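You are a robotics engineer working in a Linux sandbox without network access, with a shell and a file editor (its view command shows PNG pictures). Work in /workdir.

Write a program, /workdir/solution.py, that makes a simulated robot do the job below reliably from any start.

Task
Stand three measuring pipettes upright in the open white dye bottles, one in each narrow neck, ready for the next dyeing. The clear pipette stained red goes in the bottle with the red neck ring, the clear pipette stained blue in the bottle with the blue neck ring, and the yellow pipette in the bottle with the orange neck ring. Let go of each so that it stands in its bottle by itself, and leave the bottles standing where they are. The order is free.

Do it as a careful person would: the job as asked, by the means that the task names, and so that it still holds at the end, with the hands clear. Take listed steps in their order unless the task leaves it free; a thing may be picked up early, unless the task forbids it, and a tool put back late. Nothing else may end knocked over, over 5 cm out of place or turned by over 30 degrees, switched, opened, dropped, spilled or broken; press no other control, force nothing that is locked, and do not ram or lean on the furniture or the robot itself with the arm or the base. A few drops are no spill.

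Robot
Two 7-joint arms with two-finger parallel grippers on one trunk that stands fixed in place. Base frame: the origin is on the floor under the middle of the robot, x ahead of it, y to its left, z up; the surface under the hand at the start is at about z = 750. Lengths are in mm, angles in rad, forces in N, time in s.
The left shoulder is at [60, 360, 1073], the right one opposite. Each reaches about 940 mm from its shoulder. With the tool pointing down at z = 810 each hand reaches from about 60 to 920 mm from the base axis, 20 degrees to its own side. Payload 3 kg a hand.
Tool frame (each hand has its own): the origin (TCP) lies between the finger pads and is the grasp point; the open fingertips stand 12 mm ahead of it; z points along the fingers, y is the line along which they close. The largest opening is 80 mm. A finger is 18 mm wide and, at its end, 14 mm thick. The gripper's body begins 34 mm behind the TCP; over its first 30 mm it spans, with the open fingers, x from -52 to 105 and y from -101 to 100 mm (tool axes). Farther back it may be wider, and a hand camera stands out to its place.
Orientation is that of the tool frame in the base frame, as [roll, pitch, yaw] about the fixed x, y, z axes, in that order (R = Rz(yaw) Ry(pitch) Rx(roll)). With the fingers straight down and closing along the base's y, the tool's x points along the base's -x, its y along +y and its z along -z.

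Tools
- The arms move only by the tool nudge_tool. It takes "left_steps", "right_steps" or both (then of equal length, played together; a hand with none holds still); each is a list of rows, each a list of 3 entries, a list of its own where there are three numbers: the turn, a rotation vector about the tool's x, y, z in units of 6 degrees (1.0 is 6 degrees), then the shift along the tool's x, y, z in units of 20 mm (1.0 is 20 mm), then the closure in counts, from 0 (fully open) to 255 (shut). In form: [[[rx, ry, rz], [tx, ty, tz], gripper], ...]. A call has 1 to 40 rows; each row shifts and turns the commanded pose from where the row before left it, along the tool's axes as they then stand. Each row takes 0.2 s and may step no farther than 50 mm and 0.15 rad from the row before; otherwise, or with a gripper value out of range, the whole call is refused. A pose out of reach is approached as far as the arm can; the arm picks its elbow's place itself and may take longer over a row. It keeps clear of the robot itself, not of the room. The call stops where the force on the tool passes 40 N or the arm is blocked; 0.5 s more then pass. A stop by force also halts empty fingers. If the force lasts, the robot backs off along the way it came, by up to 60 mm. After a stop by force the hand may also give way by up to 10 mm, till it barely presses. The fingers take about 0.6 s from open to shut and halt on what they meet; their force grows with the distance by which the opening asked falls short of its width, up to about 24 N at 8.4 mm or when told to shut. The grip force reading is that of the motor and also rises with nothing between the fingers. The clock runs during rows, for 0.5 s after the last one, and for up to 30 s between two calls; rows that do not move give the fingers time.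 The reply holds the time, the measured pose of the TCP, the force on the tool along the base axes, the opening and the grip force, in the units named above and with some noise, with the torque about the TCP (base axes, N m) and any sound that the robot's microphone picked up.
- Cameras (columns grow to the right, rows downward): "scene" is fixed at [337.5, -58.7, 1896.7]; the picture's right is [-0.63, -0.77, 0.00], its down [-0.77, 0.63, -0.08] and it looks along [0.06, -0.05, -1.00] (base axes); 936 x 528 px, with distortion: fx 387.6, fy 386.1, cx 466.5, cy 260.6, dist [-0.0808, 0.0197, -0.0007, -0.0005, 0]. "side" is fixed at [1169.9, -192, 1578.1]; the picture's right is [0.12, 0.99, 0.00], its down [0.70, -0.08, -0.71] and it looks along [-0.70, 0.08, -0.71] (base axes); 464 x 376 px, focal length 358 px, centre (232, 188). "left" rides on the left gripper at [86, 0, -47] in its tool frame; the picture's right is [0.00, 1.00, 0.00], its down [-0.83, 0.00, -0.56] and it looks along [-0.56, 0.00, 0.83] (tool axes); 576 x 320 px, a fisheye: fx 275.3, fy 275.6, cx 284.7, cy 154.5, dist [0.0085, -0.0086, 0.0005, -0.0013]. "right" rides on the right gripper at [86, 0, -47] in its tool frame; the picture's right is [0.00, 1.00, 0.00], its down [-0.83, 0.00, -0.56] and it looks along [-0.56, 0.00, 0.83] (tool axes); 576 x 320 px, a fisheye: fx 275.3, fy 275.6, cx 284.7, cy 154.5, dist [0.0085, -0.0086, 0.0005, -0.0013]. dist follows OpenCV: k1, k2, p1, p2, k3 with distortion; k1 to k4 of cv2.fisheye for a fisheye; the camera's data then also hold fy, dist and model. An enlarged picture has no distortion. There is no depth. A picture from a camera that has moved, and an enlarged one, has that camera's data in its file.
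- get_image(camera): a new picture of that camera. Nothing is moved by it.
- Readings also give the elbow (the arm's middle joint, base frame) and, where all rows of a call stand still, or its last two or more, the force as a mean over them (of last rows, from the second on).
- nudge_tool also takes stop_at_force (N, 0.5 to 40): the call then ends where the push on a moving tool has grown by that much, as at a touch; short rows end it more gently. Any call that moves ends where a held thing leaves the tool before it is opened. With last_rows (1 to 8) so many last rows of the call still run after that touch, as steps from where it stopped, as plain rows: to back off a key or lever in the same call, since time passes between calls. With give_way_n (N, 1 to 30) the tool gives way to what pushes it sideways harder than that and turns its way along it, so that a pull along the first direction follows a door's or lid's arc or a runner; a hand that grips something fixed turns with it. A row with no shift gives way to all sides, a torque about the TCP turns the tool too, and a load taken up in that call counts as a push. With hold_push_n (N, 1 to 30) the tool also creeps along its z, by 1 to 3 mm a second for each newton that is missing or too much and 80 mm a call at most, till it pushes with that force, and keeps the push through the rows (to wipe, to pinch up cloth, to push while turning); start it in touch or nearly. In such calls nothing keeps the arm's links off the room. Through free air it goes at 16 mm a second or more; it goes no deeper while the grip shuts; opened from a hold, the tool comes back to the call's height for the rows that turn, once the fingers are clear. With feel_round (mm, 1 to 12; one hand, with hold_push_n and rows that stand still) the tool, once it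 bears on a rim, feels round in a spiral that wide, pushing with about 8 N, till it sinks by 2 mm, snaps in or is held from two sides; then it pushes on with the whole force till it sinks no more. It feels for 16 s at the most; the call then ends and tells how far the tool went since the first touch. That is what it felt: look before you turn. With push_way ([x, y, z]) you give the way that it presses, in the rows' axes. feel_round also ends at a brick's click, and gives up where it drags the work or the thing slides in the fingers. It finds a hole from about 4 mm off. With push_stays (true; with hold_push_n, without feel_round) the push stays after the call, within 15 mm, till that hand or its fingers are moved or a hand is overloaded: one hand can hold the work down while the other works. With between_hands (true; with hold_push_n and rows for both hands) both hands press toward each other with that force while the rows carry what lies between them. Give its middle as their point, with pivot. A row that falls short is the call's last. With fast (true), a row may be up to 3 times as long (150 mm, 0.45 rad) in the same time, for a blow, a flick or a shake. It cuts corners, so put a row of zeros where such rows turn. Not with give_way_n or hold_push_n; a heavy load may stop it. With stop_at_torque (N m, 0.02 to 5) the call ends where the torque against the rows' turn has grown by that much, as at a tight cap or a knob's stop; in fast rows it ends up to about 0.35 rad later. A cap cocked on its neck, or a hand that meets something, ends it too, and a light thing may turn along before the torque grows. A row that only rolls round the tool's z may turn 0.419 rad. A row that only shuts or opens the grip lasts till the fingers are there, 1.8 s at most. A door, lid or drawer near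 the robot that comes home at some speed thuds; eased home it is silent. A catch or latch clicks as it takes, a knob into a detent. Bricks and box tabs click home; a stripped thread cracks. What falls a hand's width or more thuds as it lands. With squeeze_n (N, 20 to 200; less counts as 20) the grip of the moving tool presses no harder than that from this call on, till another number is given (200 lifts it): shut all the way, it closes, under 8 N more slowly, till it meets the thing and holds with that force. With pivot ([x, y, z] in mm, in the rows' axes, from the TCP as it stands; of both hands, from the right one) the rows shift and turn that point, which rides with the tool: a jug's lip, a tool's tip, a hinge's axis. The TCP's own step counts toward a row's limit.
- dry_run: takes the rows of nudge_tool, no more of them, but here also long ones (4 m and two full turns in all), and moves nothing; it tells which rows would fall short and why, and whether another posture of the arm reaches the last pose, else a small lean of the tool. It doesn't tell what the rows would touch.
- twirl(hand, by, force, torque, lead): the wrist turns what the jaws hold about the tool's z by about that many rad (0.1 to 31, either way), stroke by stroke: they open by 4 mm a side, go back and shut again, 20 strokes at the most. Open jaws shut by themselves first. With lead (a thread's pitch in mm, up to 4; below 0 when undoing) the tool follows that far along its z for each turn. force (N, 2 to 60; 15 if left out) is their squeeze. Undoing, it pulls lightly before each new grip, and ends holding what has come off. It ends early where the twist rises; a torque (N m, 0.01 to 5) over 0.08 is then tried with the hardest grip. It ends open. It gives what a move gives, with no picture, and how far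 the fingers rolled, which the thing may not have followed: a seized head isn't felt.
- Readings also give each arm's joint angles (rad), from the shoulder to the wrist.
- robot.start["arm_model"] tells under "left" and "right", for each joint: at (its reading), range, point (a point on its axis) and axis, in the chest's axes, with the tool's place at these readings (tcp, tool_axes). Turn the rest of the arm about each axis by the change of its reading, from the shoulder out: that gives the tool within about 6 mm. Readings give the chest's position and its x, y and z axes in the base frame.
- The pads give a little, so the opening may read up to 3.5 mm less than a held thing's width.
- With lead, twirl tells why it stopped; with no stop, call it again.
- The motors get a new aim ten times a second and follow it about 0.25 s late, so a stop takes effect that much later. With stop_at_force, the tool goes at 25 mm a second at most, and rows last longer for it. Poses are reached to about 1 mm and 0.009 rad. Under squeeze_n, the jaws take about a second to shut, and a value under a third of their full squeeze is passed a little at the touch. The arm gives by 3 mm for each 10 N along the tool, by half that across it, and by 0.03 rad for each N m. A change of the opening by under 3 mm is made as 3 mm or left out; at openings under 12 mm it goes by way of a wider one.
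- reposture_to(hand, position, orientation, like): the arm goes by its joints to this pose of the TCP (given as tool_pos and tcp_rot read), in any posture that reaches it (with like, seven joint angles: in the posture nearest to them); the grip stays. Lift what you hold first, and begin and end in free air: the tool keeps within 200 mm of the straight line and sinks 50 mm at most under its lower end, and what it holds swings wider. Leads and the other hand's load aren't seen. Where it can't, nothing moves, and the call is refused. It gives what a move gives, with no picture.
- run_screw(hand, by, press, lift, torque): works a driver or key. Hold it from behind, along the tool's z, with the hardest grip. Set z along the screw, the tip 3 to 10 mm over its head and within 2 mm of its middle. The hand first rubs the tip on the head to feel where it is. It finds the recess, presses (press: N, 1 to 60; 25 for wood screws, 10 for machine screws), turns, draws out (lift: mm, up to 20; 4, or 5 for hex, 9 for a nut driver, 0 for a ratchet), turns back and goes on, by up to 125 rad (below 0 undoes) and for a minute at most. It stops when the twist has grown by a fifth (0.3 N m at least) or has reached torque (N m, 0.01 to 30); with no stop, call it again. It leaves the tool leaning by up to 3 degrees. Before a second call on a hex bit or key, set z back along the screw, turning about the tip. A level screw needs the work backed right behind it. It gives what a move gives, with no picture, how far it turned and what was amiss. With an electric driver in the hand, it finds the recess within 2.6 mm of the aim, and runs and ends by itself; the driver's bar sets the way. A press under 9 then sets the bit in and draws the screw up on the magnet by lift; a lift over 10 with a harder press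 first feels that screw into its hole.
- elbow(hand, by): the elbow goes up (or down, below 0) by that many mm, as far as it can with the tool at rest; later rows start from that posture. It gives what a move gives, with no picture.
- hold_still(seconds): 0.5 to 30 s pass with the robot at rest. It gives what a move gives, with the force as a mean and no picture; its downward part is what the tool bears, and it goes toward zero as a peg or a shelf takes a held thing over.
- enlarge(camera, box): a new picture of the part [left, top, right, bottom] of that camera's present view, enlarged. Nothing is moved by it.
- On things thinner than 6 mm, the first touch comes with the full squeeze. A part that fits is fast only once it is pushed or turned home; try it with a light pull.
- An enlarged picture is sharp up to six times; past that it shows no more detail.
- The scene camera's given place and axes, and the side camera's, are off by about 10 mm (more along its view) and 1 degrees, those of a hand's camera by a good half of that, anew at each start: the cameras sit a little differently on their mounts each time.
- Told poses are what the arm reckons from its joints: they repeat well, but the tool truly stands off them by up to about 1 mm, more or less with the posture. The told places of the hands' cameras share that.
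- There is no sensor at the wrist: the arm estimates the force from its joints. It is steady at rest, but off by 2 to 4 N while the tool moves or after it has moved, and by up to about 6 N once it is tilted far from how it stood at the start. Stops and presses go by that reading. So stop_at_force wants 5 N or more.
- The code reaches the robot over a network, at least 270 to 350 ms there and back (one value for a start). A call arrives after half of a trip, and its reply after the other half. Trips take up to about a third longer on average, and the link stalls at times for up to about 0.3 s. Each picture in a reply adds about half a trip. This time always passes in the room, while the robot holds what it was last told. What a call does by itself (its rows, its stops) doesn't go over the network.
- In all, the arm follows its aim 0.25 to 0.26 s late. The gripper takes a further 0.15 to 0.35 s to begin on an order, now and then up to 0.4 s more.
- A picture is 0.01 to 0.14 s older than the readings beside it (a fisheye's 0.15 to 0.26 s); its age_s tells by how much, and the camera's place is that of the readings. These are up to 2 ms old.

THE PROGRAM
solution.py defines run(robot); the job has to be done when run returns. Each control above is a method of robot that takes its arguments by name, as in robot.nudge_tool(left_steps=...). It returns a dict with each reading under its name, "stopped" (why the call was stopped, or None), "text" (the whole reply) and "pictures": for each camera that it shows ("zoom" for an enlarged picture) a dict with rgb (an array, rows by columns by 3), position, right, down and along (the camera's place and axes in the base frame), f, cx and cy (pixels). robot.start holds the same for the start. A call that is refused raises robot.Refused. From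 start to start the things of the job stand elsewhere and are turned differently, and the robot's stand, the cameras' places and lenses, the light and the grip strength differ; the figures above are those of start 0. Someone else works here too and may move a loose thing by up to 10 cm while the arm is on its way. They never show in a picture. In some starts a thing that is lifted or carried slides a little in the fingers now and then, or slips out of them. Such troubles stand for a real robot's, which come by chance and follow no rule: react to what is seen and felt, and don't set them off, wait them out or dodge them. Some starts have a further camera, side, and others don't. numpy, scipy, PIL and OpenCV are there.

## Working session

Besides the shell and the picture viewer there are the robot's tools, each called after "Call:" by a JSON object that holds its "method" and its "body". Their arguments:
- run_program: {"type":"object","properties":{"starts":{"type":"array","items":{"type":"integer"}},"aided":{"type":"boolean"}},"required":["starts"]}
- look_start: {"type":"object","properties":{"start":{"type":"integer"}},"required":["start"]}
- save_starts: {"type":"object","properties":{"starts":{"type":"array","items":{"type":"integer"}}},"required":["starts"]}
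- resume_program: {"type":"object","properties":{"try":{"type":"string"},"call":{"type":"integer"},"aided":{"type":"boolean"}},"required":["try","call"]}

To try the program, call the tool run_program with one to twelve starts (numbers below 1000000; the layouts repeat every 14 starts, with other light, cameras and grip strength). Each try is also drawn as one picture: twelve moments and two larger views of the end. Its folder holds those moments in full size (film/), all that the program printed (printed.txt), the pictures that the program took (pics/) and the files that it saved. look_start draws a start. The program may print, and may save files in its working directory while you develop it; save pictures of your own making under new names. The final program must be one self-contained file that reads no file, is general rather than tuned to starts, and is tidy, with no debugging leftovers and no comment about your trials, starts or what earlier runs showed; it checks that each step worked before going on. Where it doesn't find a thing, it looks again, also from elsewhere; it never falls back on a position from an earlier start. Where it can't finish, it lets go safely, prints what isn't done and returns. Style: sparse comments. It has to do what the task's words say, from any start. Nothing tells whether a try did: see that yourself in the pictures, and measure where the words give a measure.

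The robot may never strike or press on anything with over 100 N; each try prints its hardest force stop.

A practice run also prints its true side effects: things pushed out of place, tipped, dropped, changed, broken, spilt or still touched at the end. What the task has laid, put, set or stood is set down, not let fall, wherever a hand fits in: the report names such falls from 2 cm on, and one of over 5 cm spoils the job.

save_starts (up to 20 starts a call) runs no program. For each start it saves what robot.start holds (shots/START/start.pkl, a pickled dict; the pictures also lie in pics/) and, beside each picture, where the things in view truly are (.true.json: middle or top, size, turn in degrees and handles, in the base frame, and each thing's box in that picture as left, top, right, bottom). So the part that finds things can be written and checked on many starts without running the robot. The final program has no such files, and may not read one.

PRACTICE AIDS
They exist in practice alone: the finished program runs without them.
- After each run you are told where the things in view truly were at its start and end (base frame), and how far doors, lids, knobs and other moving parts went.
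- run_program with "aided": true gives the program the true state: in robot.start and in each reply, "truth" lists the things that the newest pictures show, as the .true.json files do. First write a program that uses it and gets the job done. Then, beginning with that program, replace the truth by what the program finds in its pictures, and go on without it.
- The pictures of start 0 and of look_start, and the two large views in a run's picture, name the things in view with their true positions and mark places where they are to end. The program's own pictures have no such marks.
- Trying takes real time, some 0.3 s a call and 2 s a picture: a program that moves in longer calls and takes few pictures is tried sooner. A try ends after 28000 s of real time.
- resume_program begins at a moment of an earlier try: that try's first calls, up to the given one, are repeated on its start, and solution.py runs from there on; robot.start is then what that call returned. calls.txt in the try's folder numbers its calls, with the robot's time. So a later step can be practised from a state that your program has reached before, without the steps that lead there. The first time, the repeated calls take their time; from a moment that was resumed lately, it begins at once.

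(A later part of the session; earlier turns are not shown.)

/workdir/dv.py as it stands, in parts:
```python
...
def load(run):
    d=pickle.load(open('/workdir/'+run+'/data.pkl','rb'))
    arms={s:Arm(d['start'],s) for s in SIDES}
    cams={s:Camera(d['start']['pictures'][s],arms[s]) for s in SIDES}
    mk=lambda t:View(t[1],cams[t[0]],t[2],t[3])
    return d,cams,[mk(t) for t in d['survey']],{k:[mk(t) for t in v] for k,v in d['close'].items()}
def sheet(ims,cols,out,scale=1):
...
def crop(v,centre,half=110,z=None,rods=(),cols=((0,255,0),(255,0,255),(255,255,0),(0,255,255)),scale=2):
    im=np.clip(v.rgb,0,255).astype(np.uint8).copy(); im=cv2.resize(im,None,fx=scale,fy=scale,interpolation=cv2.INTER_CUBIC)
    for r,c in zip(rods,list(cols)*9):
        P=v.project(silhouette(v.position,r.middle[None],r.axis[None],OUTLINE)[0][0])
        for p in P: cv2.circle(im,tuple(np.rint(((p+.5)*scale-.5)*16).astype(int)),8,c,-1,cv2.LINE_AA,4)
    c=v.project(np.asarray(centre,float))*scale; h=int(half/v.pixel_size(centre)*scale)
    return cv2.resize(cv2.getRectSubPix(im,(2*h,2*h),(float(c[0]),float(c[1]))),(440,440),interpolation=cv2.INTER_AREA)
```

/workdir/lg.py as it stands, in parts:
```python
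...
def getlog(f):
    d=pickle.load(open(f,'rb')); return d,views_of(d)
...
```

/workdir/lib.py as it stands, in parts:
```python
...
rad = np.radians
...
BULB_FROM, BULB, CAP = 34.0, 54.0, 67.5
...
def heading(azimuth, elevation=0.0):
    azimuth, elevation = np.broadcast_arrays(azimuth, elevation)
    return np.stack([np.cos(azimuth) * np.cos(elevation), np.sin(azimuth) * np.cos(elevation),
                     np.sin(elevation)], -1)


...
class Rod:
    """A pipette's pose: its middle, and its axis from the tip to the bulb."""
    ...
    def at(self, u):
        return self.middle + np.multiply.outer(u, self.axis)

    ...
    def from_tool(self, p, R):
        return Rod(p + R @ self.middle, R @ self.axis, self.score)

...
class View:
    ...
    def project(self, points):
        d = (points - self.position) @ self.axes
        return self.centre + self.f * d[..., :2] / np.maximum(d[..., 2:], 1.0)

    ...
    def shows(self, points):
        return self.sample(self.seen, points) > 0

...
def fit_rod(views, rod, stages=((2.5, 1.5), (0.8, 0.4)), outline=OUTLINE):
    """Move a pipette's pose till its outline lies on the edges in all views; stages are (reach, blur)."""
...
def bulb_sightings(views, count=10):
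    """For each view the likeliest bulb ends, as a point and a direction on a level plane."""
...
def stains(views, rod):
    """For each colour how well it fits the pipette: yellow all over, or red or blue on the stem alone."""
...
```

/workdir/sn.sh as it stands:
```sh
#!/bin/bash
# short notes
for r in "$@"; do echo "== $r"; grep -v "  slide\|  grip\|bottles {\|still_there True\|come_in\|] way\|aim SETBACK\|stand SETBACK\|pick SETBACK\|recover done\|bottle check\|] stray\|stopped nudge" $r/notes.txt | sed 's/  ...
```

Call:
{"method": "run_program", "body": {"starts": [29,41,36,39], "aided": true}}

```text
start 29: the program ran to its end; ended at 533 s after 203 calls; force stops 0; side effects: none; picture: runs/019_start29/film.png
truly, at the start (base frame, mm): red-stained pipette middle [807.0, 2.0, 801.0], turned 154.0 degrees; dye bottle middle [490.0, 100.0, 808.0], turned 90.0 degrees; blue-stained pipette middle [922.0, -185.0, 800.0], turned 93.0 degrees; dye bottle middle [440.0, -50.0, 808.0], turned 90.0 degrees; yellow pipette middle [649.0, 183.0, 755.0], turned 4.0 degrees; dye bottle middle [470.0, 220.0, 808.0], turned 90.0 degrees; lid middle [420.0, 500.0, 861.0], turned 84.0 degrees; spray bottle trigger middle [471.0, 632.0, 975.0], turned to -0.0 degrees (shut 0.0, open 20.0); plastic bowl middle [585.0, 300.0, 777.0], turned 90.0 degrees; plastic bowl middle [575.0, 455.0, 777.0], turned 90.0 degrees; lid middle [460.0, 390.0, 758.0], turned 90.0 degrees; dye bottle middle [420.0, 500.0, 808.0], turned 84.0 degrees; orange-flecked dough ball middle [675.0, -268.0, 774.0], turned 90.0 degrees; green pipette middle [687.0, 318.0, 755.0], turned 101.0 degrees; plastic bowl middle [610.0, -310.0, 780.0], turned 90.0 degrees; orange-dotted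 dough ball middle [655.0, -180.0, 774.0], turned 90.0 degrees
truly, at the end (base frame, mm): red-stained pipette middle [493.0, 103.0, 828.0], turned 53.0 degrees; dye bottle middle [490.0, 100.0, 808.0], turned 90.0 degrees; blue-stained pipette middle [440.0, -47.0, 832.0], turned -12.0 degrees; dye bottle middle [440.0, -50.0, 808.0], turned 90.0 degrees; yellow pipette middle [469.0, 226.0, 827.0], turned -77.0 degrees; dye bottle middle [470.0, 220.0, 808.0], turned 90.0 degrees; spray bottle trigger middle [471.0, 632.0, 975.0], turned to -0.0 degrees (shut 0.0, open 20.0); lid middle [420.0, 500.0, 861.0], turned 84.0 degrees; spray bottle middle [440.0, 650.0, 885.0], turned 150.0 degrees; dye bottle middle [420.0, 500.0, 808.0], turned 84.0 degrees; unopened bag of flour middle [415.0, -690.0, 834.0], turned 82.0 degrees
truly, parts that move: spray bottle trigger turns from 0 (shut) to 20 (open) degrees: -0 at the start, -0 to -0 on the way, -0 at the end; yellow pipette bulb slides from 0 (shut) to 6 (open) mm: -0 at the start, -0 to 6 on the way, -0 at the end; red-stained pipette bulb slides from 0 (shut) to 6 (open) mm: -0 at the start, -0 to 6 on the way, -0 at the end; green pipette bulb slides from 0 (shut) to 6 (open) mm: -0 at the start, -0 to -0 on the way, -0 at the end; blue-stained pipette bulb slides from 0 (shut) to 6 (open) mm: -0 at the start, -0 to 1.5 on the way, -0 at the end

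start 41: the program ran to its end; ended at 636 s after 243 calls; force stops 0; side effects: none; picture: runs/019_start41/film.png
truly, at the start (base frame, mm): red-stained pipette middle [807.0, 2.0, 801.0], turned 154.0 degrees; dye bottle middle [490.0, 100.0, 808.0], turned 90.0 degrees; blue-stained pipette middle [922.0, -185.0, 800.0], turned 93.0 degrees; dye bottle middle [440.0, -50.0, 808.0], turned 90.0 degrees; yellow pipette middle [736.0, 221.0, 755.0], turned 0.0 degrees; dye bottle middle [470.0, 220.0, 808.0], turned 90.0 degrees; orange-dotted dough ball middle [655.0, -180.0, 774.0], turned 90.0 degrees; split dough ball middle [721.0, -119.0, 774.0], turned 90.0 degrees; orange-flecked dough ball middle [675.0, -268.0, 774.0], turned 90.0 degrees; blue-patched dough ball middle [722.0, -251.0, 775.0], turned 90.0 degrees; plastic bowl middle [610.0, -310.0, 780.0], turned 90.0 degrees; plastic bowl middle [585.0, 300.0, 777.0], turned 90.0 degrees; lid middle [420.0, 500.0, 861.0], turned 84.0 degrees; orange and pink dough ball middle [821.0, -80.0, 775.0], turned 90.0 degrees; dented dough ball middle [680.0, -379.0, 776.0], turned 90.0 degrees; blue-striped dough ball middle [826.0, -290.0, 775.0], turned 90.0 degrees
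truly, at the end (base frame, mm): red-stained pipette middle [492.0, 100.0, 828.0], turned -69.0 degrees; dye bottle middle [490.0, 100.0, 808.0], turned 90.0 degrees; blue-stained pipette middle [440.0, -47.0, 832.0], turned -32.0 degrees; dye bottle middle [440.0, -50.0, 808.0], turned 90.0 degrees; dye bottle middle [470.0, 220.0, 808.0], turned 90.0 degrees; spray bottle trigger middle [471.0, 632.0, 975.0], turned to -0.0 degrees (shut 0.0, open 20.0); lid middle [420.0, 500.0, 861.0], turned 84.0 degrees; spray bottle middle [440.0, 650.0, 885.0], turned 150.0 degrees; unopened bag of flour middle [415.0, -690.0, 834.0], turned 82.0 degrees; dye bottle middle [420.0, 500.0, 808.0], turned 84.0 degrees
truly, parts that move: spray bottle trigger turns from 0 (shut) to 20 (open) degrees: -0 at the start, -0 to -0 on the way, -0 at the end; red-stained pipette bulb slides from 0 (shut) to 6 (open) mm: -0 at the start, -0 to 6 on the way, -0 at the end; blue-stained pipette bulb slides from 0 (shut) to 6 (open) mm: -0 at the start, -0 to 2 on the way, -0 at the end; yellow pipette bulb slides from 0 (shut) to 6 (open) mm: -0 at the start, -0 to 6 on the way, -0 at the end; green pipette bulb slides from 0 (shut) to 6 (open) mm: -0 at the start, -0 to -0 on the way, -0 at the end
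blue pipette: the pipette is not in sight

start 36: the program ran to its end; ended at 550 s after 200 calls; force stops 0; side effects: none; picture: runs/019_start36/film.png
truly, at the start (base frame, mm): red-stained pipette middle [707.0, 2.0, 801.0], turned 154.0 degrees; dye bottle middle [390.0, 100.0, 808.0], turned 90.0 degrees; blue-stained pipette middle [822.0, -185.0, 800.0], turned 93.0 degrees; dye bottle middle [340.0, -50.0, 808.0], turned 90.0 degrees; yellow pipette middle [562.0, 187.0, 755.0], turned 173.0 degrees; dye bottle middle [370.0, 220.0, 808.0], turned 90.0 degrees; plastic bowl middle [485.0, 300.0, 777.0], turned 90.0 degrees; blue-patched dough ball middle [622.0, -251.0, 775.0], turned 90.0 degrees; split dough ball middle [621.0, -119.0, 774.0], turned 90.0 degrees; lid middle [320.0, 500.0, 861.0], turned 84.0 degrees; plastic bowl middle [475.0, 455.0, 777.0], turned 90.0 degrees; green pipette middle [587.0, 318.0, 755.0], turned 101.0 degrees; orange-dotted dough ball middle [555.0, -180.0, 774.0], turned 90.0 degrees; orange-flecked dough ball middle [575.0, -268.0, 774.0], turned 90.0 degrees; all-blue dough ball middle [774.0, -182.0, 775.0], turned 90.0 degrees; blue-striped dough ball middle [726.0, -290.0, 775.0], turned 90.0 degrees
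truly, at the end (base frame, mm): red-stained pipette middle [393.0, 102.0, 828.0], turned -43.0 degrees; dye bottle middle [390.0, 100.0, 808.0], turned 90.0 degrees; blue-stained pipette middle [341.0, -45.0, 831.0], turned -95.0 degrees; dye bottle middle [340.0, -50.0, 808.0], turned 90.0 degrees; yellow pipette middle [373.0, 221.0, 828.0], turned 52.0 degrees; dye bottle middle [370.0, 220.0, 808.0], turned 90.0 degrees; lid middle [320.0, 500.0, 861.0], turned 84.0 degrees; spray bottle middle [340.0, 650.0, 885.0], turned 150.0 degrees
truly, parts that move: red-stained pipette bulb slides from 0 (shut) to 6 (open) mm: -0 at the start, -0 to 4.2 on the way, -0 at the end; blue-stained pipette bulb slides from 0 (shut) to 6 (open) mm: -0 at the start, -0 to 6 on the way, -0 at the end; yellow pipette bulb slides from 0 (shut) to 6 (open) mm: -0 at the start, -0 to -0 on the way, -0 at the end; green pipette bulb slides from 0 (shut) to 6 (open) mm: -0 at the start, -0 to -0 on the way, -0 at the end

start 39: the program ran to its end; ended at 540 s after 200 calls; force stops 0; side effects: none; picture: runs/019_start39/film.png
truly, at the start (base frame, mm): red-stained pipette middle [707.0, 2.0, 801.0], turned 154.0 degrees; dye bottle middle [390.0, 100.0, 808.0], turned 90.0 degrees; blue-stained pipette middle [822.0, -185.0, 800.0], turned 93.0 degrees; dye bottle middle [340.0, -50.0, 808.0], turned 90.0 degrees; yellow pipette middle [503.0, 195.0, 755.0], turned 14.0 degrees; dye bottle middle [370.0, 220.0, 808.0], turned 90.0 degrees; orange-dotted dough ball middle [555.0, -180.0, 774.0], turned 90.0 degrees; orange-flecked dough ball middle [575.0, -268.0, 774.0], turned 90.0 degrees; blue-patched dough ball middle [622.0, -251.0,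 775.0], turned 90.0 degrees; split dough ball middle [621.0, -119.0, 774.0], turned 90.0 degrees; plastic bowl middle [510.0, -310.0, 780.0], turned 90.0 degrees; plastic bowl middle [485.0, 300.0, 777.0], turned 90.0 degrees; dented dough ball middle [580.0, -379.0, 776.0], turned 90.0 degrees; blue-striped dough ball middle [726.0, -290.0, 775.0], turned 90.0 degrees; green pipette middle [587.0, 318.0, 755.0], turned 101.0 degrees; orange and pink dough ball middle [721.0, -80.0, 775.0], turned 90.0 degrees
truly, at the end (base frame, mm): red-stained pipette middle [394.0, 104.0, 828.0], turned 144.0 degrees; dye bottle middle [390.0, 100.0, 808.0], turned 90.0 degrees; blue-stained pipette middle [341.0, -52.0, 830.0], turned 83.0 degrees; dye bottle middle [340.0, -50.0, 808.0], turned 90.0 degrees; yellow pipette middle [373.0, 225.0, 827.0], turned -128.0 degrees; dye bottle middle [370.0, 220.0, 808.0], turned 90.0 degrees; spray bottle trigger middle [371.0, 632.0, 975.0], turned to -0.0 degrees (shut 0.0, open 20.0); lid middle [320.0, 500.0, 861.0], turned 84.0 degrees; spray bottle middle [340.0, 650.0, 885.0], turned 150.0 degrees
truly, parts that move: spray bottle trigger turns from 0 (shut) to 20 (open) degrees: -0 at the start, -0 to -0 on the way, -0 at the end; yellow pipette bulb slides from 0 (shut) to 6 (open) mm: -0 at the start, -0 to 6 on the way, -0 at the end; green pipette bulb slides from 0 (shut) to 6 (open) mm: -0 at the start, -0 to -0 on the way, -0 at the end; red-stained pipette bulb slides from 0 (shut) to 6 (open) mm: -0 at the start, -0 to 6 on the way, -0 at the end; blue-stained pipette bulb slides from 0 (shut) to 6 (open) mm: -0 at the start, -0 to 6 on the way, -0 at the end
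blue pipette: the left arm has no free way
```

```bash
cd /workdir; ./sn.sh runs/019_start29 runs/019_start36 runs/019_start39 | grep -v "find_rods\|survey done\|fit_standing 0.[4-9]\|done"; ./sn.sh runs/019_start41 | grep -v done; grep -B3 -A8 "no free way" runs/019_start39/notes.txt | cut -c1-200 | head -40
```

```text
== runs/019_start29
[ 36  107s] plan_grip 1s left u=56 a=75 flip=-1 roll=-0 open=34 cost 0.96 [704.6 187.8 763.9] 0.66 m=[649.  184.1 754.4] a=[0.997, 0.066, 0.034]
[ 48  142s] hover left 0s cost 0.69 depth 110.0 z [-0.93, -0.25, -0.26]
[ 54  152s] fit_load 0.3s left 0.73 m=[-49.1  -2.4  29.1] a=[0.928, 0.004, -0.373] shift 17.0 w 6.2
[ 55  155s] hover left 0s cost 0.24 depth 110.0 z [-0.9, -0.24, -0.37]
[ 59  164s] fit_load 0.3s left 0.69 m=[-48.5  -3.   30.4] a=[0.928, 0.004, -0.372] shift 1.6 w 6.2
[ 84  236s] plan_grip 2s right u=-18 a=60 flip=1 roll=-11 open=24 cost 1.63 [824.2 -10.8 804. ] 0.65 m=[8.067e+02 4.000e-01 8.016e+02] a=[-0.823, 0.41, 0.393]
[ 96  270s] hover right 0s cost 2.70 depth 39.2 z [-0.61, 0.61, -0.5]
[101  279s] fit_load 0.5s right 0.40 m=[-23.    2.4   1.9] a=[-0.856, 0.001, -0.517] shift 4.8 w 6.2
[102  282s] hover right 1s cost 2.35 depth 38.4 z [-0.6, 0.61, -0.52]
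[107  289s] fit_load 0.4s right 0.43 m=[-23.8   4.3   2. ] a=[-0.858, 0.037, -0.512] shift 4.6 w 6.2
[108  292s] hover right 1s cost 2.40 depth 37.2 z [-0.58, 0.63, -0.51]
[113  299s] fit_load 0.4s right 0.40 m=[-22.4   5.8   2. ] a=[-0.857, 0.025, -0.515] shift 2.7 w 6.2
[147  395s] plan_grip 5s right u=-38 a=90 flip=-1 roll=24 open=34 cost 0.82 [ 921.2 -222.8  802. ] 0.62 m=[ 920.5 -184.8  799. ] a=[-0.055, 0.999, 0.003]
[160  433s] hover right 0s cost 3.72 depth 23.0 z [-0.87, 0.5, -0.0]
[164  442s]   REFUSED reposture_to it found no way there; nothing moved {'position': [300.7, -109.49, 1062.85], 'like': [1.31, 0.06, 0.01, 2.06, -0.69, 1.33, 1.56]} from 
[166  448s] fit_load 0.4s right 0.36 m=[38.2 -0.6  3.9] a=[1.0, 0.0, 0.011] shift 1.5 w 6.6
[202  533s] end
== runs/019_start36
[ 35  103s] plan_grip 32s right u=-38 a=68 flip=1 roll=-0 open=34 cost 1.27 [599.6 180.1 765.1] 0.72 m=[561.5 185.  754.9] a=[-0.991, 0.127, 0.036]
[ 53  174s] fit_load 0.4s right 0.62 m=[-38.    0.5  -2.4] a=[-0.93, -0.007, -0.368] shift 2.2 w 6.5
[ 63  202s] hover left 0s cost 0.53 depth 110.0 z [-0.62, 0.17, -0.77]
[ 70  215s] fit_load 0.3s left 0.79 m=[-38.    0.6  45.8] a=[0.649, -0.002, -0.76] shift 1.3 w 13.0
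[ 94  280s] plan_grip 8s right u=-28 a=76 flip=1 roll=0 open=34 cost 0.07 [730.4 -11.6 793.3] 0.65 m=[7.061e+02 3.000e-01 8.014e+02] a=[-0.821, 0.405, 0.402]
[106  320s] hover right 0s cost 2.09 depth 31.4 z [-0.94, 0.25, -0.24]
[111  328s] fit_load 0.4s right 0.42 m=[-26.3   0.9  -1.3] a=[-0.972, -0.013, -0.236] shift 3.1 w 6.5
[145  421s] plan_grip 7s right u=-8 a=76 flip=1 roll=0 open=34 cost 0.19 [ 822.1 -193.3  802.8] 0.62 m=[ 821.7 -185.3  799.1] a=[-0.054, 0.999, 0.002]
[157  458s] hover right 0s cost 2.06 depth 40.0 z [-0.69, 0.69, -0.24]
[164  470s] fit_load 0.4s right 0.43 m=[-11.5  -0.5   0.1] a=[-0.966, 0.018, -0.258] shift 3.8 w 6.5
[200  549s] end
== runs/019_start39
[ 36  108s] plan_grip 1s left u=56 a=60 flip=-1 roll=-4 open=34 cost 1.99 [557.6 208.4 767.2] 0.74 m=[503.4 195.9 754.5] a=[0.971, 0.237, 0.034]
[ 48  141s] hover left 0s cost 0.60 depth 110.0 z [-0.84, 0.22, -0.5]
[ 53  151s] fit_load 0.3s left 0.68 m=[-42.3  -2.7  35.8] a=[0.872, -0.009, -0.49] shift 3.7 w 6.4
[ 78  222s] plan_grip 9s right u=-18 a=76 flip=1 roll=0 open=24 cost 0.53 [721.8  -7.2 794.9] 0.60 m=[7.068e+02 2.000e-01 8.014e+02] a=[-0.824, 0.409, 0.391]
[ 90  264s] hover right 0s cost 1.83 depth 40.0 z [-0.69, 0.69, -0.24]
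[ 95  274s] fit_load 0.4s right 0.40 m=[-17.3   0.9  -1.3] a=[-0.97, 0.022, -0.24] shift 3.7 w 6.6
[129  371s] plan_grip 8s right u=-8 a=76 flip=1 roll=-0 open=34 cost 0.19 [ 822.  -193.   804.8] 0.61 m=[ 821.6 -185.   799.9] a=[-0.054, 0.999, -0.003]
[141  410s] hover right 0s cost 2.01 depth 40.0 z [-0.69, 0.69, -0.24]
[148  421s] fit_load 0.4s right 0.46 m=[-9.2 -0.5  2.7] a=[-0.967, 0.031, -0.251] shift 2.9 w 6.6
[157  442s] hand_over SETBACK the left arm has no free way
[159  447s] hover right 0s cost 2.08 depth 40.0 z [-0.66, 0.71, -0.25]
[165  459s] fit_load 0.4s right 0.44 m=[-8.1 -0.1  3.4] a=[-0.969, 0.001, -0.246] shift 2.9 w 6.6
[200  540s] end
== runs/019_start41
[ 22   38s] find_rods 6s 10 0.70 [807.   1. 802.] [0.84, 0.0, 0.0] | 0.68 [687. 319. 755.] [0.0, 0.0, 0.0] | 0.60 [737. 223. 754.] [0.0, 0.0, 1.0] | 0.57 [687. 320. 754.]
[ 34   84s] find_rods 6s 6 0.73 [687. 319. 754.] [0.0, 0.0, 0.0] | 0.63 [737. 223. 754.] [0.0, 0.0, 1.0]
[ 35  104s] plan_grip 1s left u=56 a=75 flip=-1 roll=0 open=34 cost 0.80 [793.  222.7 764.1] 0.63 m=[737.3 223.  754.5] a=[0.999, -0.006, 0.036]
[ 48  138s] hover left 0s cost 0.75 depth 110.0 z [-0.93, -0.25, -0.26]
[ 54  147s] fit_load 0.4s left 0.74 m=[-46.1  -2.1  33.8] a=[0.896, -0.004, -0.443] shift 28.1 w 6.4
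[ 55  149s] hover left 0s cost 0.36 depth 110.0 z [-0.87, -0.23, -0.44]
[ 59  158s] fit_load 0.3s left 0.71 m=[-47.2  -3.1  34.8] a=[0.896, -0.004, -0.445] shift 1.8 w 6.4
[ 82  205s] find_rods 5s 6 0.65 [808.   1. 801.] [0.98, 0.0, 0.0] | 0.51 [ 922. -184.  801.] [0.0, 0.71, 0.0]
[ 84  227s] plan_grip 1s right u=-18 a=60 flip=1 roll=-11 open=24 cost 1.85 [825.5  -9.9 803.8] 0.65 m=[807.9   1.2 801.5] a=[-0.821, 0.404, 0.403]
[ 96  257s] hover right 1s cost 2.69 depth 39.2 z [-0.61, 0.61, -0.5]
[102  267s] fit_load 0.4s right 0.36 m=[-21.5  -1.    1.2] a=[-0.865, -0.026, -0.502] shift 3.0 w 6.4
[125  318s]   go failed right
[125  318s]   go failed right
[134  335s]   go failed left
[139  344s] find_rods 4s 7 0.61 [688. 319. 755.] [0.0, 0.0, 0.0]
[139  344s] locate SETBACK the pipette is not in sight
[146  376s] fit_standing 0.21 m=[443.9 -48.8 827.4] a=[0.131, -0.321, 0.938]
[150  389s] fit_standing 0.12 m=[445.  -41.1 831.4] a=[0.075, -0.216, 0.973]
[171  429s] find_rods 4s 10 0.75 [688. 319. 754.] [0.0, 0.0, 0.0] | 0.55 [ 922. -183.  799.] [0.0, 0.88, 0.0] | 0.43 [684. 340. 754.] [-0.06, 0.0, 0.0] | 0.41 [ 878. -324
[186  488s] find_rods 4s 6 0.62 [ 921. -184.  800.] [0.0, 0.78, 0.0]
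[188  509s] plan_grip 4s right u=-28 a=90 flip=-1 roll=36 open=24 cost 2.74 [ 918.5 -212.5  806.2] 0.62 m=[ 921.2 -184.3  800.4] a=[-0.054, 0.999, -0.0]
[201  544s] hover right 0s cost 3.54 depth 33.0 z [-0.87, 0.5, -0.0]
[207  555s] fit_load 0.4s right 0.34 m=[25.8  1.4  6.2] a=[1.0, 0.018, 0.01] shift 3.5 w 6.7
[229  608s] fit_standing 0.66 m=[471.5 220.8 828.6] a=[0.024, -0.096, 0.995]
[234  616s] fit_standing 0.47 m=[485.5  90.7 828.5] a=[0.12, 0.093, 0.988]
[241  630s] fit_standing 0.41 m=[443.  -60.7 830.7] a=[0.105, 0.112, 0.988]
[243  636s] end
[152  428s] bottle check [-0.1  0.1  0. ] 0.48
[152  428s] stray 0.8 score 0.53
[153  432s]   grip left 36.0 35.0
[153  432s] come_in SETBACK the left arm has no free way
[154  434s]   grip left 36.0 35.0
[157  442s] hand_over SETBACK the left arm has no free way
[157  442s] stand SETBACK the left arm has no free way
[158  444s]   slide right True [343.2 -54.5 993.1] err [-0.5 -0.6 -0. ] F [2.9, -1.8, -0.3]
[158  444s] recover done
[159  447s]   slide right True [343.5 -53.7 954.5] err [-0.1  0.3  0.3] F [3.1, -2.8, -0.3]
[159  447s] hover right 0s cost 2.08 depth 40.0 z [-0.66, 0.71, -0.25]
[160  449s]   grip left 80.0 80.0
[165  459s] fit_load 0.4s right 0.44 m=[-8.1 -0.1  3.4] a=[-0.969, 0.001, -0.246] shift 2.9 w 6.6 base [340.2 -49.6 961.4] each [0.37, 0.51]
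[165  459s] bottles {'blue': [341.0, -49.9, 866.4]}
[165  459s] way [  0.8  -0.3 -61.1]
```

```bash
cd /workdir; cat > t_err.py <<'E'
from lg import *
rows=[]
for f in sorted(glob.glob(sys.argv[1]+'/log_*_load.pkl')):
    d=pickle.load(open(f,'rb')); r=Rod(*d['load']).from_tool(d['p'],d['R'])
    T=[t for v in d['views'] for t in (v['truth'] or [])]
    P=[t for t in T if t['name'].endswith('pipette')]
    if not P: continue
    t=min(P,key=lambda t:np.linalg.norm(t['centre']-r.middle))
    if np.linalg.norm(t['centre']-r.middle)>30: continue
    e=r.middle-t['centre']; tl=d['R'].T@(t['centre']-d['p'])
    rows.append(e); 
    if np.linalg.norm(e)>2.5 or len(sys.argv)>2: print(f[5:],t['name'][:4],'err',e.round(1),'tool err',(d['R'].T@e).round(1),'true in tool',tl.round(1),'%.2f'%r.score)
rows=np.array(rows); print(len(rows),rows.mean(0),rows.std(0),np.abs(rows).max(0))
E
python t_err.py 'runs/01[789]_*'; python - <<'E'
from lg import *
ims=[]
for f,pt in (('runs/019_start41/log_022_rods.pkl',(922,-185,800)),('runs/012_start20/log_022_rods.pkl',None)):
    d,V=getlog(f)
    T=[t for v in V for t in (v.truth or []) if t['name']==('blue' if pt else 'red')+'-stained pipette'][0]
    r=Rod(T['centre'],heading(rad(T['yaw']),rad(T['tilt']))); print(T['centre'],T['yaw'],T['tilt'])
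    W=[v for v in V if v.shows(r.at(np.array([CAP,20]))).all()]
    print(len(W),[(np.round(x[0]).tolist(),round(x[2],2)) for x in d['rods']])
    print([ (V.index(v),p.round(),np.linalg.norm(v.project(p)-v.project(r.at(CAP))).round()) for v,p,w in bulb_sightings(V) if np.linalg.norm(v.project(p)-v.project(r.at(CAP)))<12])
    fr=fit_rod(W,r); print(fr.score,fr.middle,stains(V,fr))
    ims+=[crop(v,r.middle,110,rods=[fr]) for v in W[:4]]; ims+=[ims[0]*0]*(-len(ims)%4)
sheet(ims,4,'v/a.png',0.8)
E
```

```text
017_start16/log_074_load.pkl red- err [-3.7 -5.2 -0.5] tool err [0.3 6.4 0.7] true in tool [-8.8 -2.   7.2] 0.45
017_start16/log_080_load.pkl red- err [-1.5 -3.2  0.3] tool err [-0.3  3.6 -0.3] true in tool [-8.6 -1.2  7.8] 0.46
017_start16/log_143_load.pkl blue err [-2.4 -2.2 -0.6] tool err [-0.6 -3.3  0.2] true in tool [18.6  1.6 -1.2] 0.44
017_start16/log_149_load.pkl blue err [-2.2 -1.3 -0.9] tool err [-0.9 -2.4  0.6] true in tool [18.9  1.2 -1.5] 0.46
017_start21/log_052_load.pkl yell err [ 0.3 -1.7  3.3] tool err [ 3.3 -1.7 -0.8] true in tool [-52.9  -1.2  21.6] 0.70
017_start21/log_142_load.pkl blue err [-1.9 -3.1 -0.7] tool err [0.4 3.5 1.1] true in tool [-17.1  -2.   -1.1] 0.40
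018_start30/log_066_load.pkl yell err [ 2.7 -0.7  1.2] tool err [ 2.9 -0.7  0.8] true in tool [-36.8  -0.7  44.5] 0.79
018_start31/log_067_load.pkl yell err [ 1.5  0.7 14.8] tool err [ 10.    1.5 -10.9] true in tool [-37.9   1.6  44.1] 0.60
018_start31/log_074_load.pkl yell err [ 1.9 -0.1  3.2] tool err [ 2.   1.9 -2.5] true in tool [-37.    1.3  44.6] 0.77
018_start31/log_118_load.pkl red- err [-2.4 -0.7 -0.1] tool err [ 0.4  2.5 -0.2] true in tool [-9.6 -1.8  4.2] 0.42
018_start38/log_051_load.pkl yell err [ 0.2 -3.5  0.2] tool err [ 0.1 -3.5 -0.3] true in tool [-56.5  -1.4   6.4] 0.69
018_start38/log_117_load.pkl blue err [-1.6 -3.3 -1.4] tool err [-1.4 -3.7  0.2] true in tool [31.2  1.4  1.9] 0.35
018_start38/log_124_load.pkl blue err [-1.2 -3.1 -1.2] tool err [-1.3 -3.2 -0.1] true in tool [31.   1.6  1.8] 0.34
019_start29/log_059_load.pkl yell err [ 0.9 -1.3  2.1] tool err [ 1.8 -1.4 -1.3] true in tool [-50.4  -1.5  31.6] 0.69
019_start29/log_101_load.pkl red- err [-3.1 -2.7 -0.1] tool err [-0.1  4.1  0.3] true in tool [-22.9  -1.7   1.6] 0.40
019_start29/log_107_load.pkl red- err [-4.8 -3.9  0.8] tool err [-1.   6.2  0.2] true in tool [-22.8  -1.9   1.8] 0.43
019_start29/log_113_load.pkl red- err [-6.  -5.2  0.4] tool err [-0.1  8.   0. ] true in tool [-22.3  -2.2   2. ] 0.40
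019_start36/log_111_load.pkl red- err [-0.8 -2.5 -0.4] tool err [0.4 2.6 0.3] true in tool [-26.7  -1.7  -1.5] 0.42
019_start39/log_053_load.pkl yell err [ 0.4 -1.2  2.6] tool err [ 1.9 -1.1 -1.9] true in tool [-44.2  -1.6  37.7] 0.68
019_start41/log_054_load.pkl yell err [2.  0.4 2.8] tool err [ 2.2 -0.2 -2.7] true in tool [-48.3  -1.9  36.5] 0.74
019_start41/log_059_load.pkl yell err [ 1.2 -1.3  2.9] tool err [ 2.2 -1.6 -2. ] true in tool [-49.4  -1.5  36.9] 0.71
49 [-0.38 -1.35  0.44] [1.87 1.34 2.39] [ 6.04  5.24 14.78]
[922.0, -185.0, 800.0] 93.0 0
3 [([807.0, 1.0, 802.0], np.float64(0.7)), ([687.0, 319.0, 755.0], np.float64(0.68)), ([737.0, 223.0, 754.0], np.float64(0.6)), ([687.0, 320.0, 754.0], np.float64(0.57)), ([889.0, -399.0, 756.0], np.float64(0.43)), ([976.0, 273.0, 753.0], np.float64(0.35)), ([820.0, 317.0, 745.0], np.float64(0.3)), ([688.0, 318.0, 755.0], np.float64(0.29)), ([511.0, -292.0, 772.0], np.float64(0.28)), ([862.0, -306.0, 772.0], np.float64(0.27)), ([691.0, 300.0, 755.0], np.float64(0.25)), ([557.0, -74.0, 770.0], np.float64(0.23)), ([690.0, 311.0, 767.0], np.float64(0.18)), ([614.0, -442.0, 767.0], np.float64(0.15))]
[(2, array([ 919., -118.,  795.]), np.float64(2.0)), (3, array([ 923., -112.,  795.]), np.float64(3.0)), (7, array([ 918., -117.,  795.]), np.float64(4.0))]
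0.4548670700749421 [ 921.44 -183.71  800.06] {'red': np.float64(0.0), 'blue': np.float64(0.9020833333333333), 'yellow': np.float64(0.0)}
[757.0, 52.0, 801.0] 154.0 24
4 [([636.0, 369.0, 754.0], np.float64(0.67)), ([363.0, 161.0, 755.0], np.float64(0.64)), ([869.0, -135.0, 803.0], np.float64(0.5)), ([831.0, -352.0, 772.0], np.float64(0.42)), ([824.0, -277.0, 779.0], np.float64(0.4)), ([632.0, 388.0, 754.0], np.float64(0.35)), ([909.0, -181.0, 790.0], np.float64(0.33)), ([830.0, -212.0, 778.0], np.float64(0.3)), ([609.0, -429.0, 785.0], np.float64(0.29)), ([533.0, -361.0, 788.0], np.float64(0.27)), ([364.0, 159.0, 757.0], np.float64(0.27)), ([968.0, -59.0, 786.0], np.float64(0.27)), ([453.0, -150.0, 771.0], np.float64(0.25)), ([1084.0, -141.0, 800.0], np.float64(0.25))]
[(2, array([709.,  87., 795.]), np.float64(4.0)), (7, array([709.,  82., 795.]), np.float64(4.0)), (9, array([695.,  71., 795.]), np.float64(1.0))]
0.568719683342745 [756.18  50.39 800.96] {'red': np.float64(0.9270833333333334), 'blue': np.float64(0.0), 'yellow': np.float64(0.0)}
```

View /workdir/v/a.png

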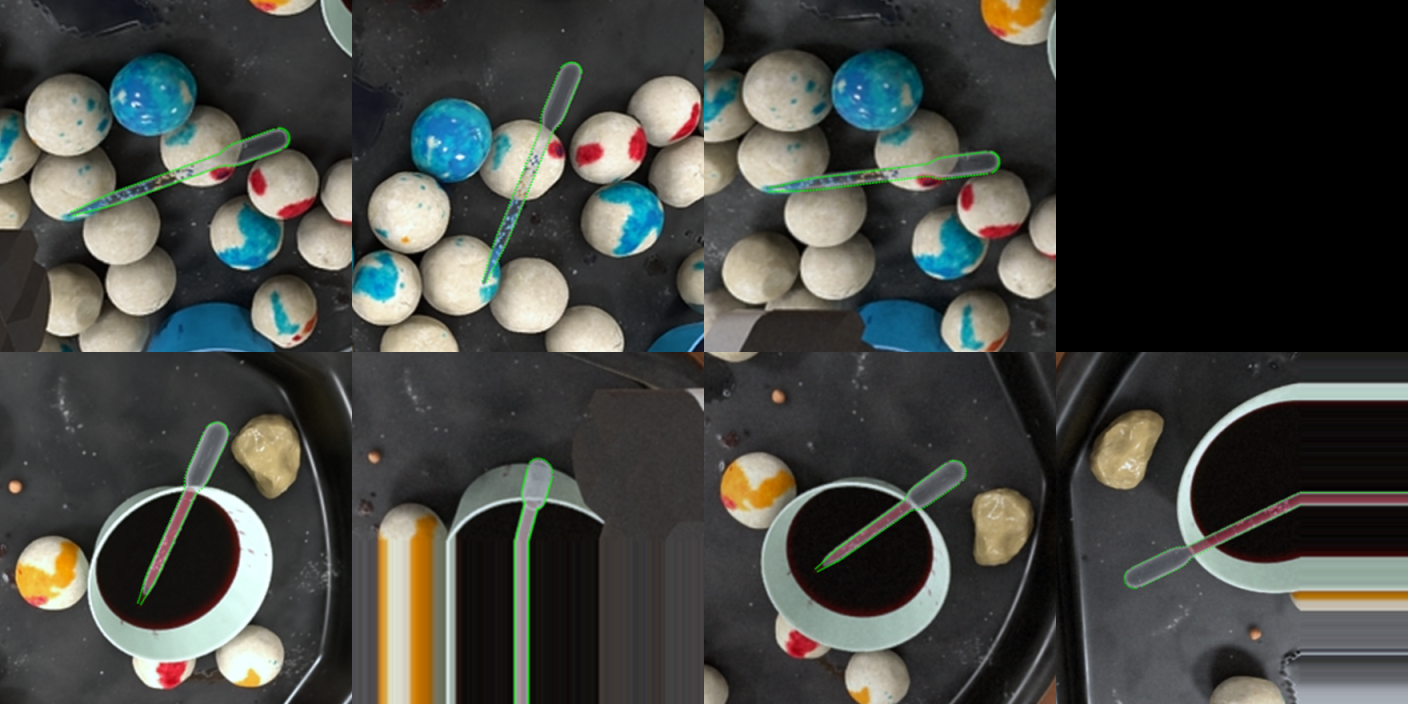

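```bash
cd /workdir; wc -l src/*.py dev_tail.py; ls; ls runs | tail -30
```

```text
  111 src/10_base.py
  169 src/20_body.py
  115 src/30_view.py
  101 src/35_calib.py
  195 src/40_find.py
   72 src/42_bottles.py
   40 src/43_held.py
   88 src/44_relief.py
   78 src/50_terrain.py
  164 src/60_motion.py
  254 src/70_plans.py
  172 src/75_look.py
  217 src/80_job.py
   78 dev_tail.py
 1854 total
build.sh
dev_collect.py
dev_tail.py
dv.py
explib.py
kin.py
lg.py
lib.py
mont.py
ortho.py
pics
runs
shots
sn.sh
solution.py
src
src_v1
src_v2
start0
summ.py
t_bot.py
t_cal.py
t_cal2.py
t_col.py
t_det.py
t_det2.py
t_det3.py
t_det4.py
t_err.py
t_fit.py
t_halo.py
t_lay.py
t_lay2.py
t_lay3.py
t_load.py
t_pics.py
t_plan.py
t_plan2.py
t_plan3.py
t_prof.py
t_prof2.py
t_rel.py
t_rel2.py
t_show.py
t_stand.py
t_terr.py
t_x.py
t_x2.py
t_x3.py
v
005_start0
005_start14
006_start0
006_start14
007_start0
007_start14
008_start10
009_start12
009_start2
009_start5
009_start6
009_start9
010_start5
011_start5
012_start16
012_start20
013_start16
014_start16
015_start16
016_start16
017_start16
017_start21
018_start30
018_start31
018_start32
018_start38
019_start29
019_start36
019_start39
019_start41
```

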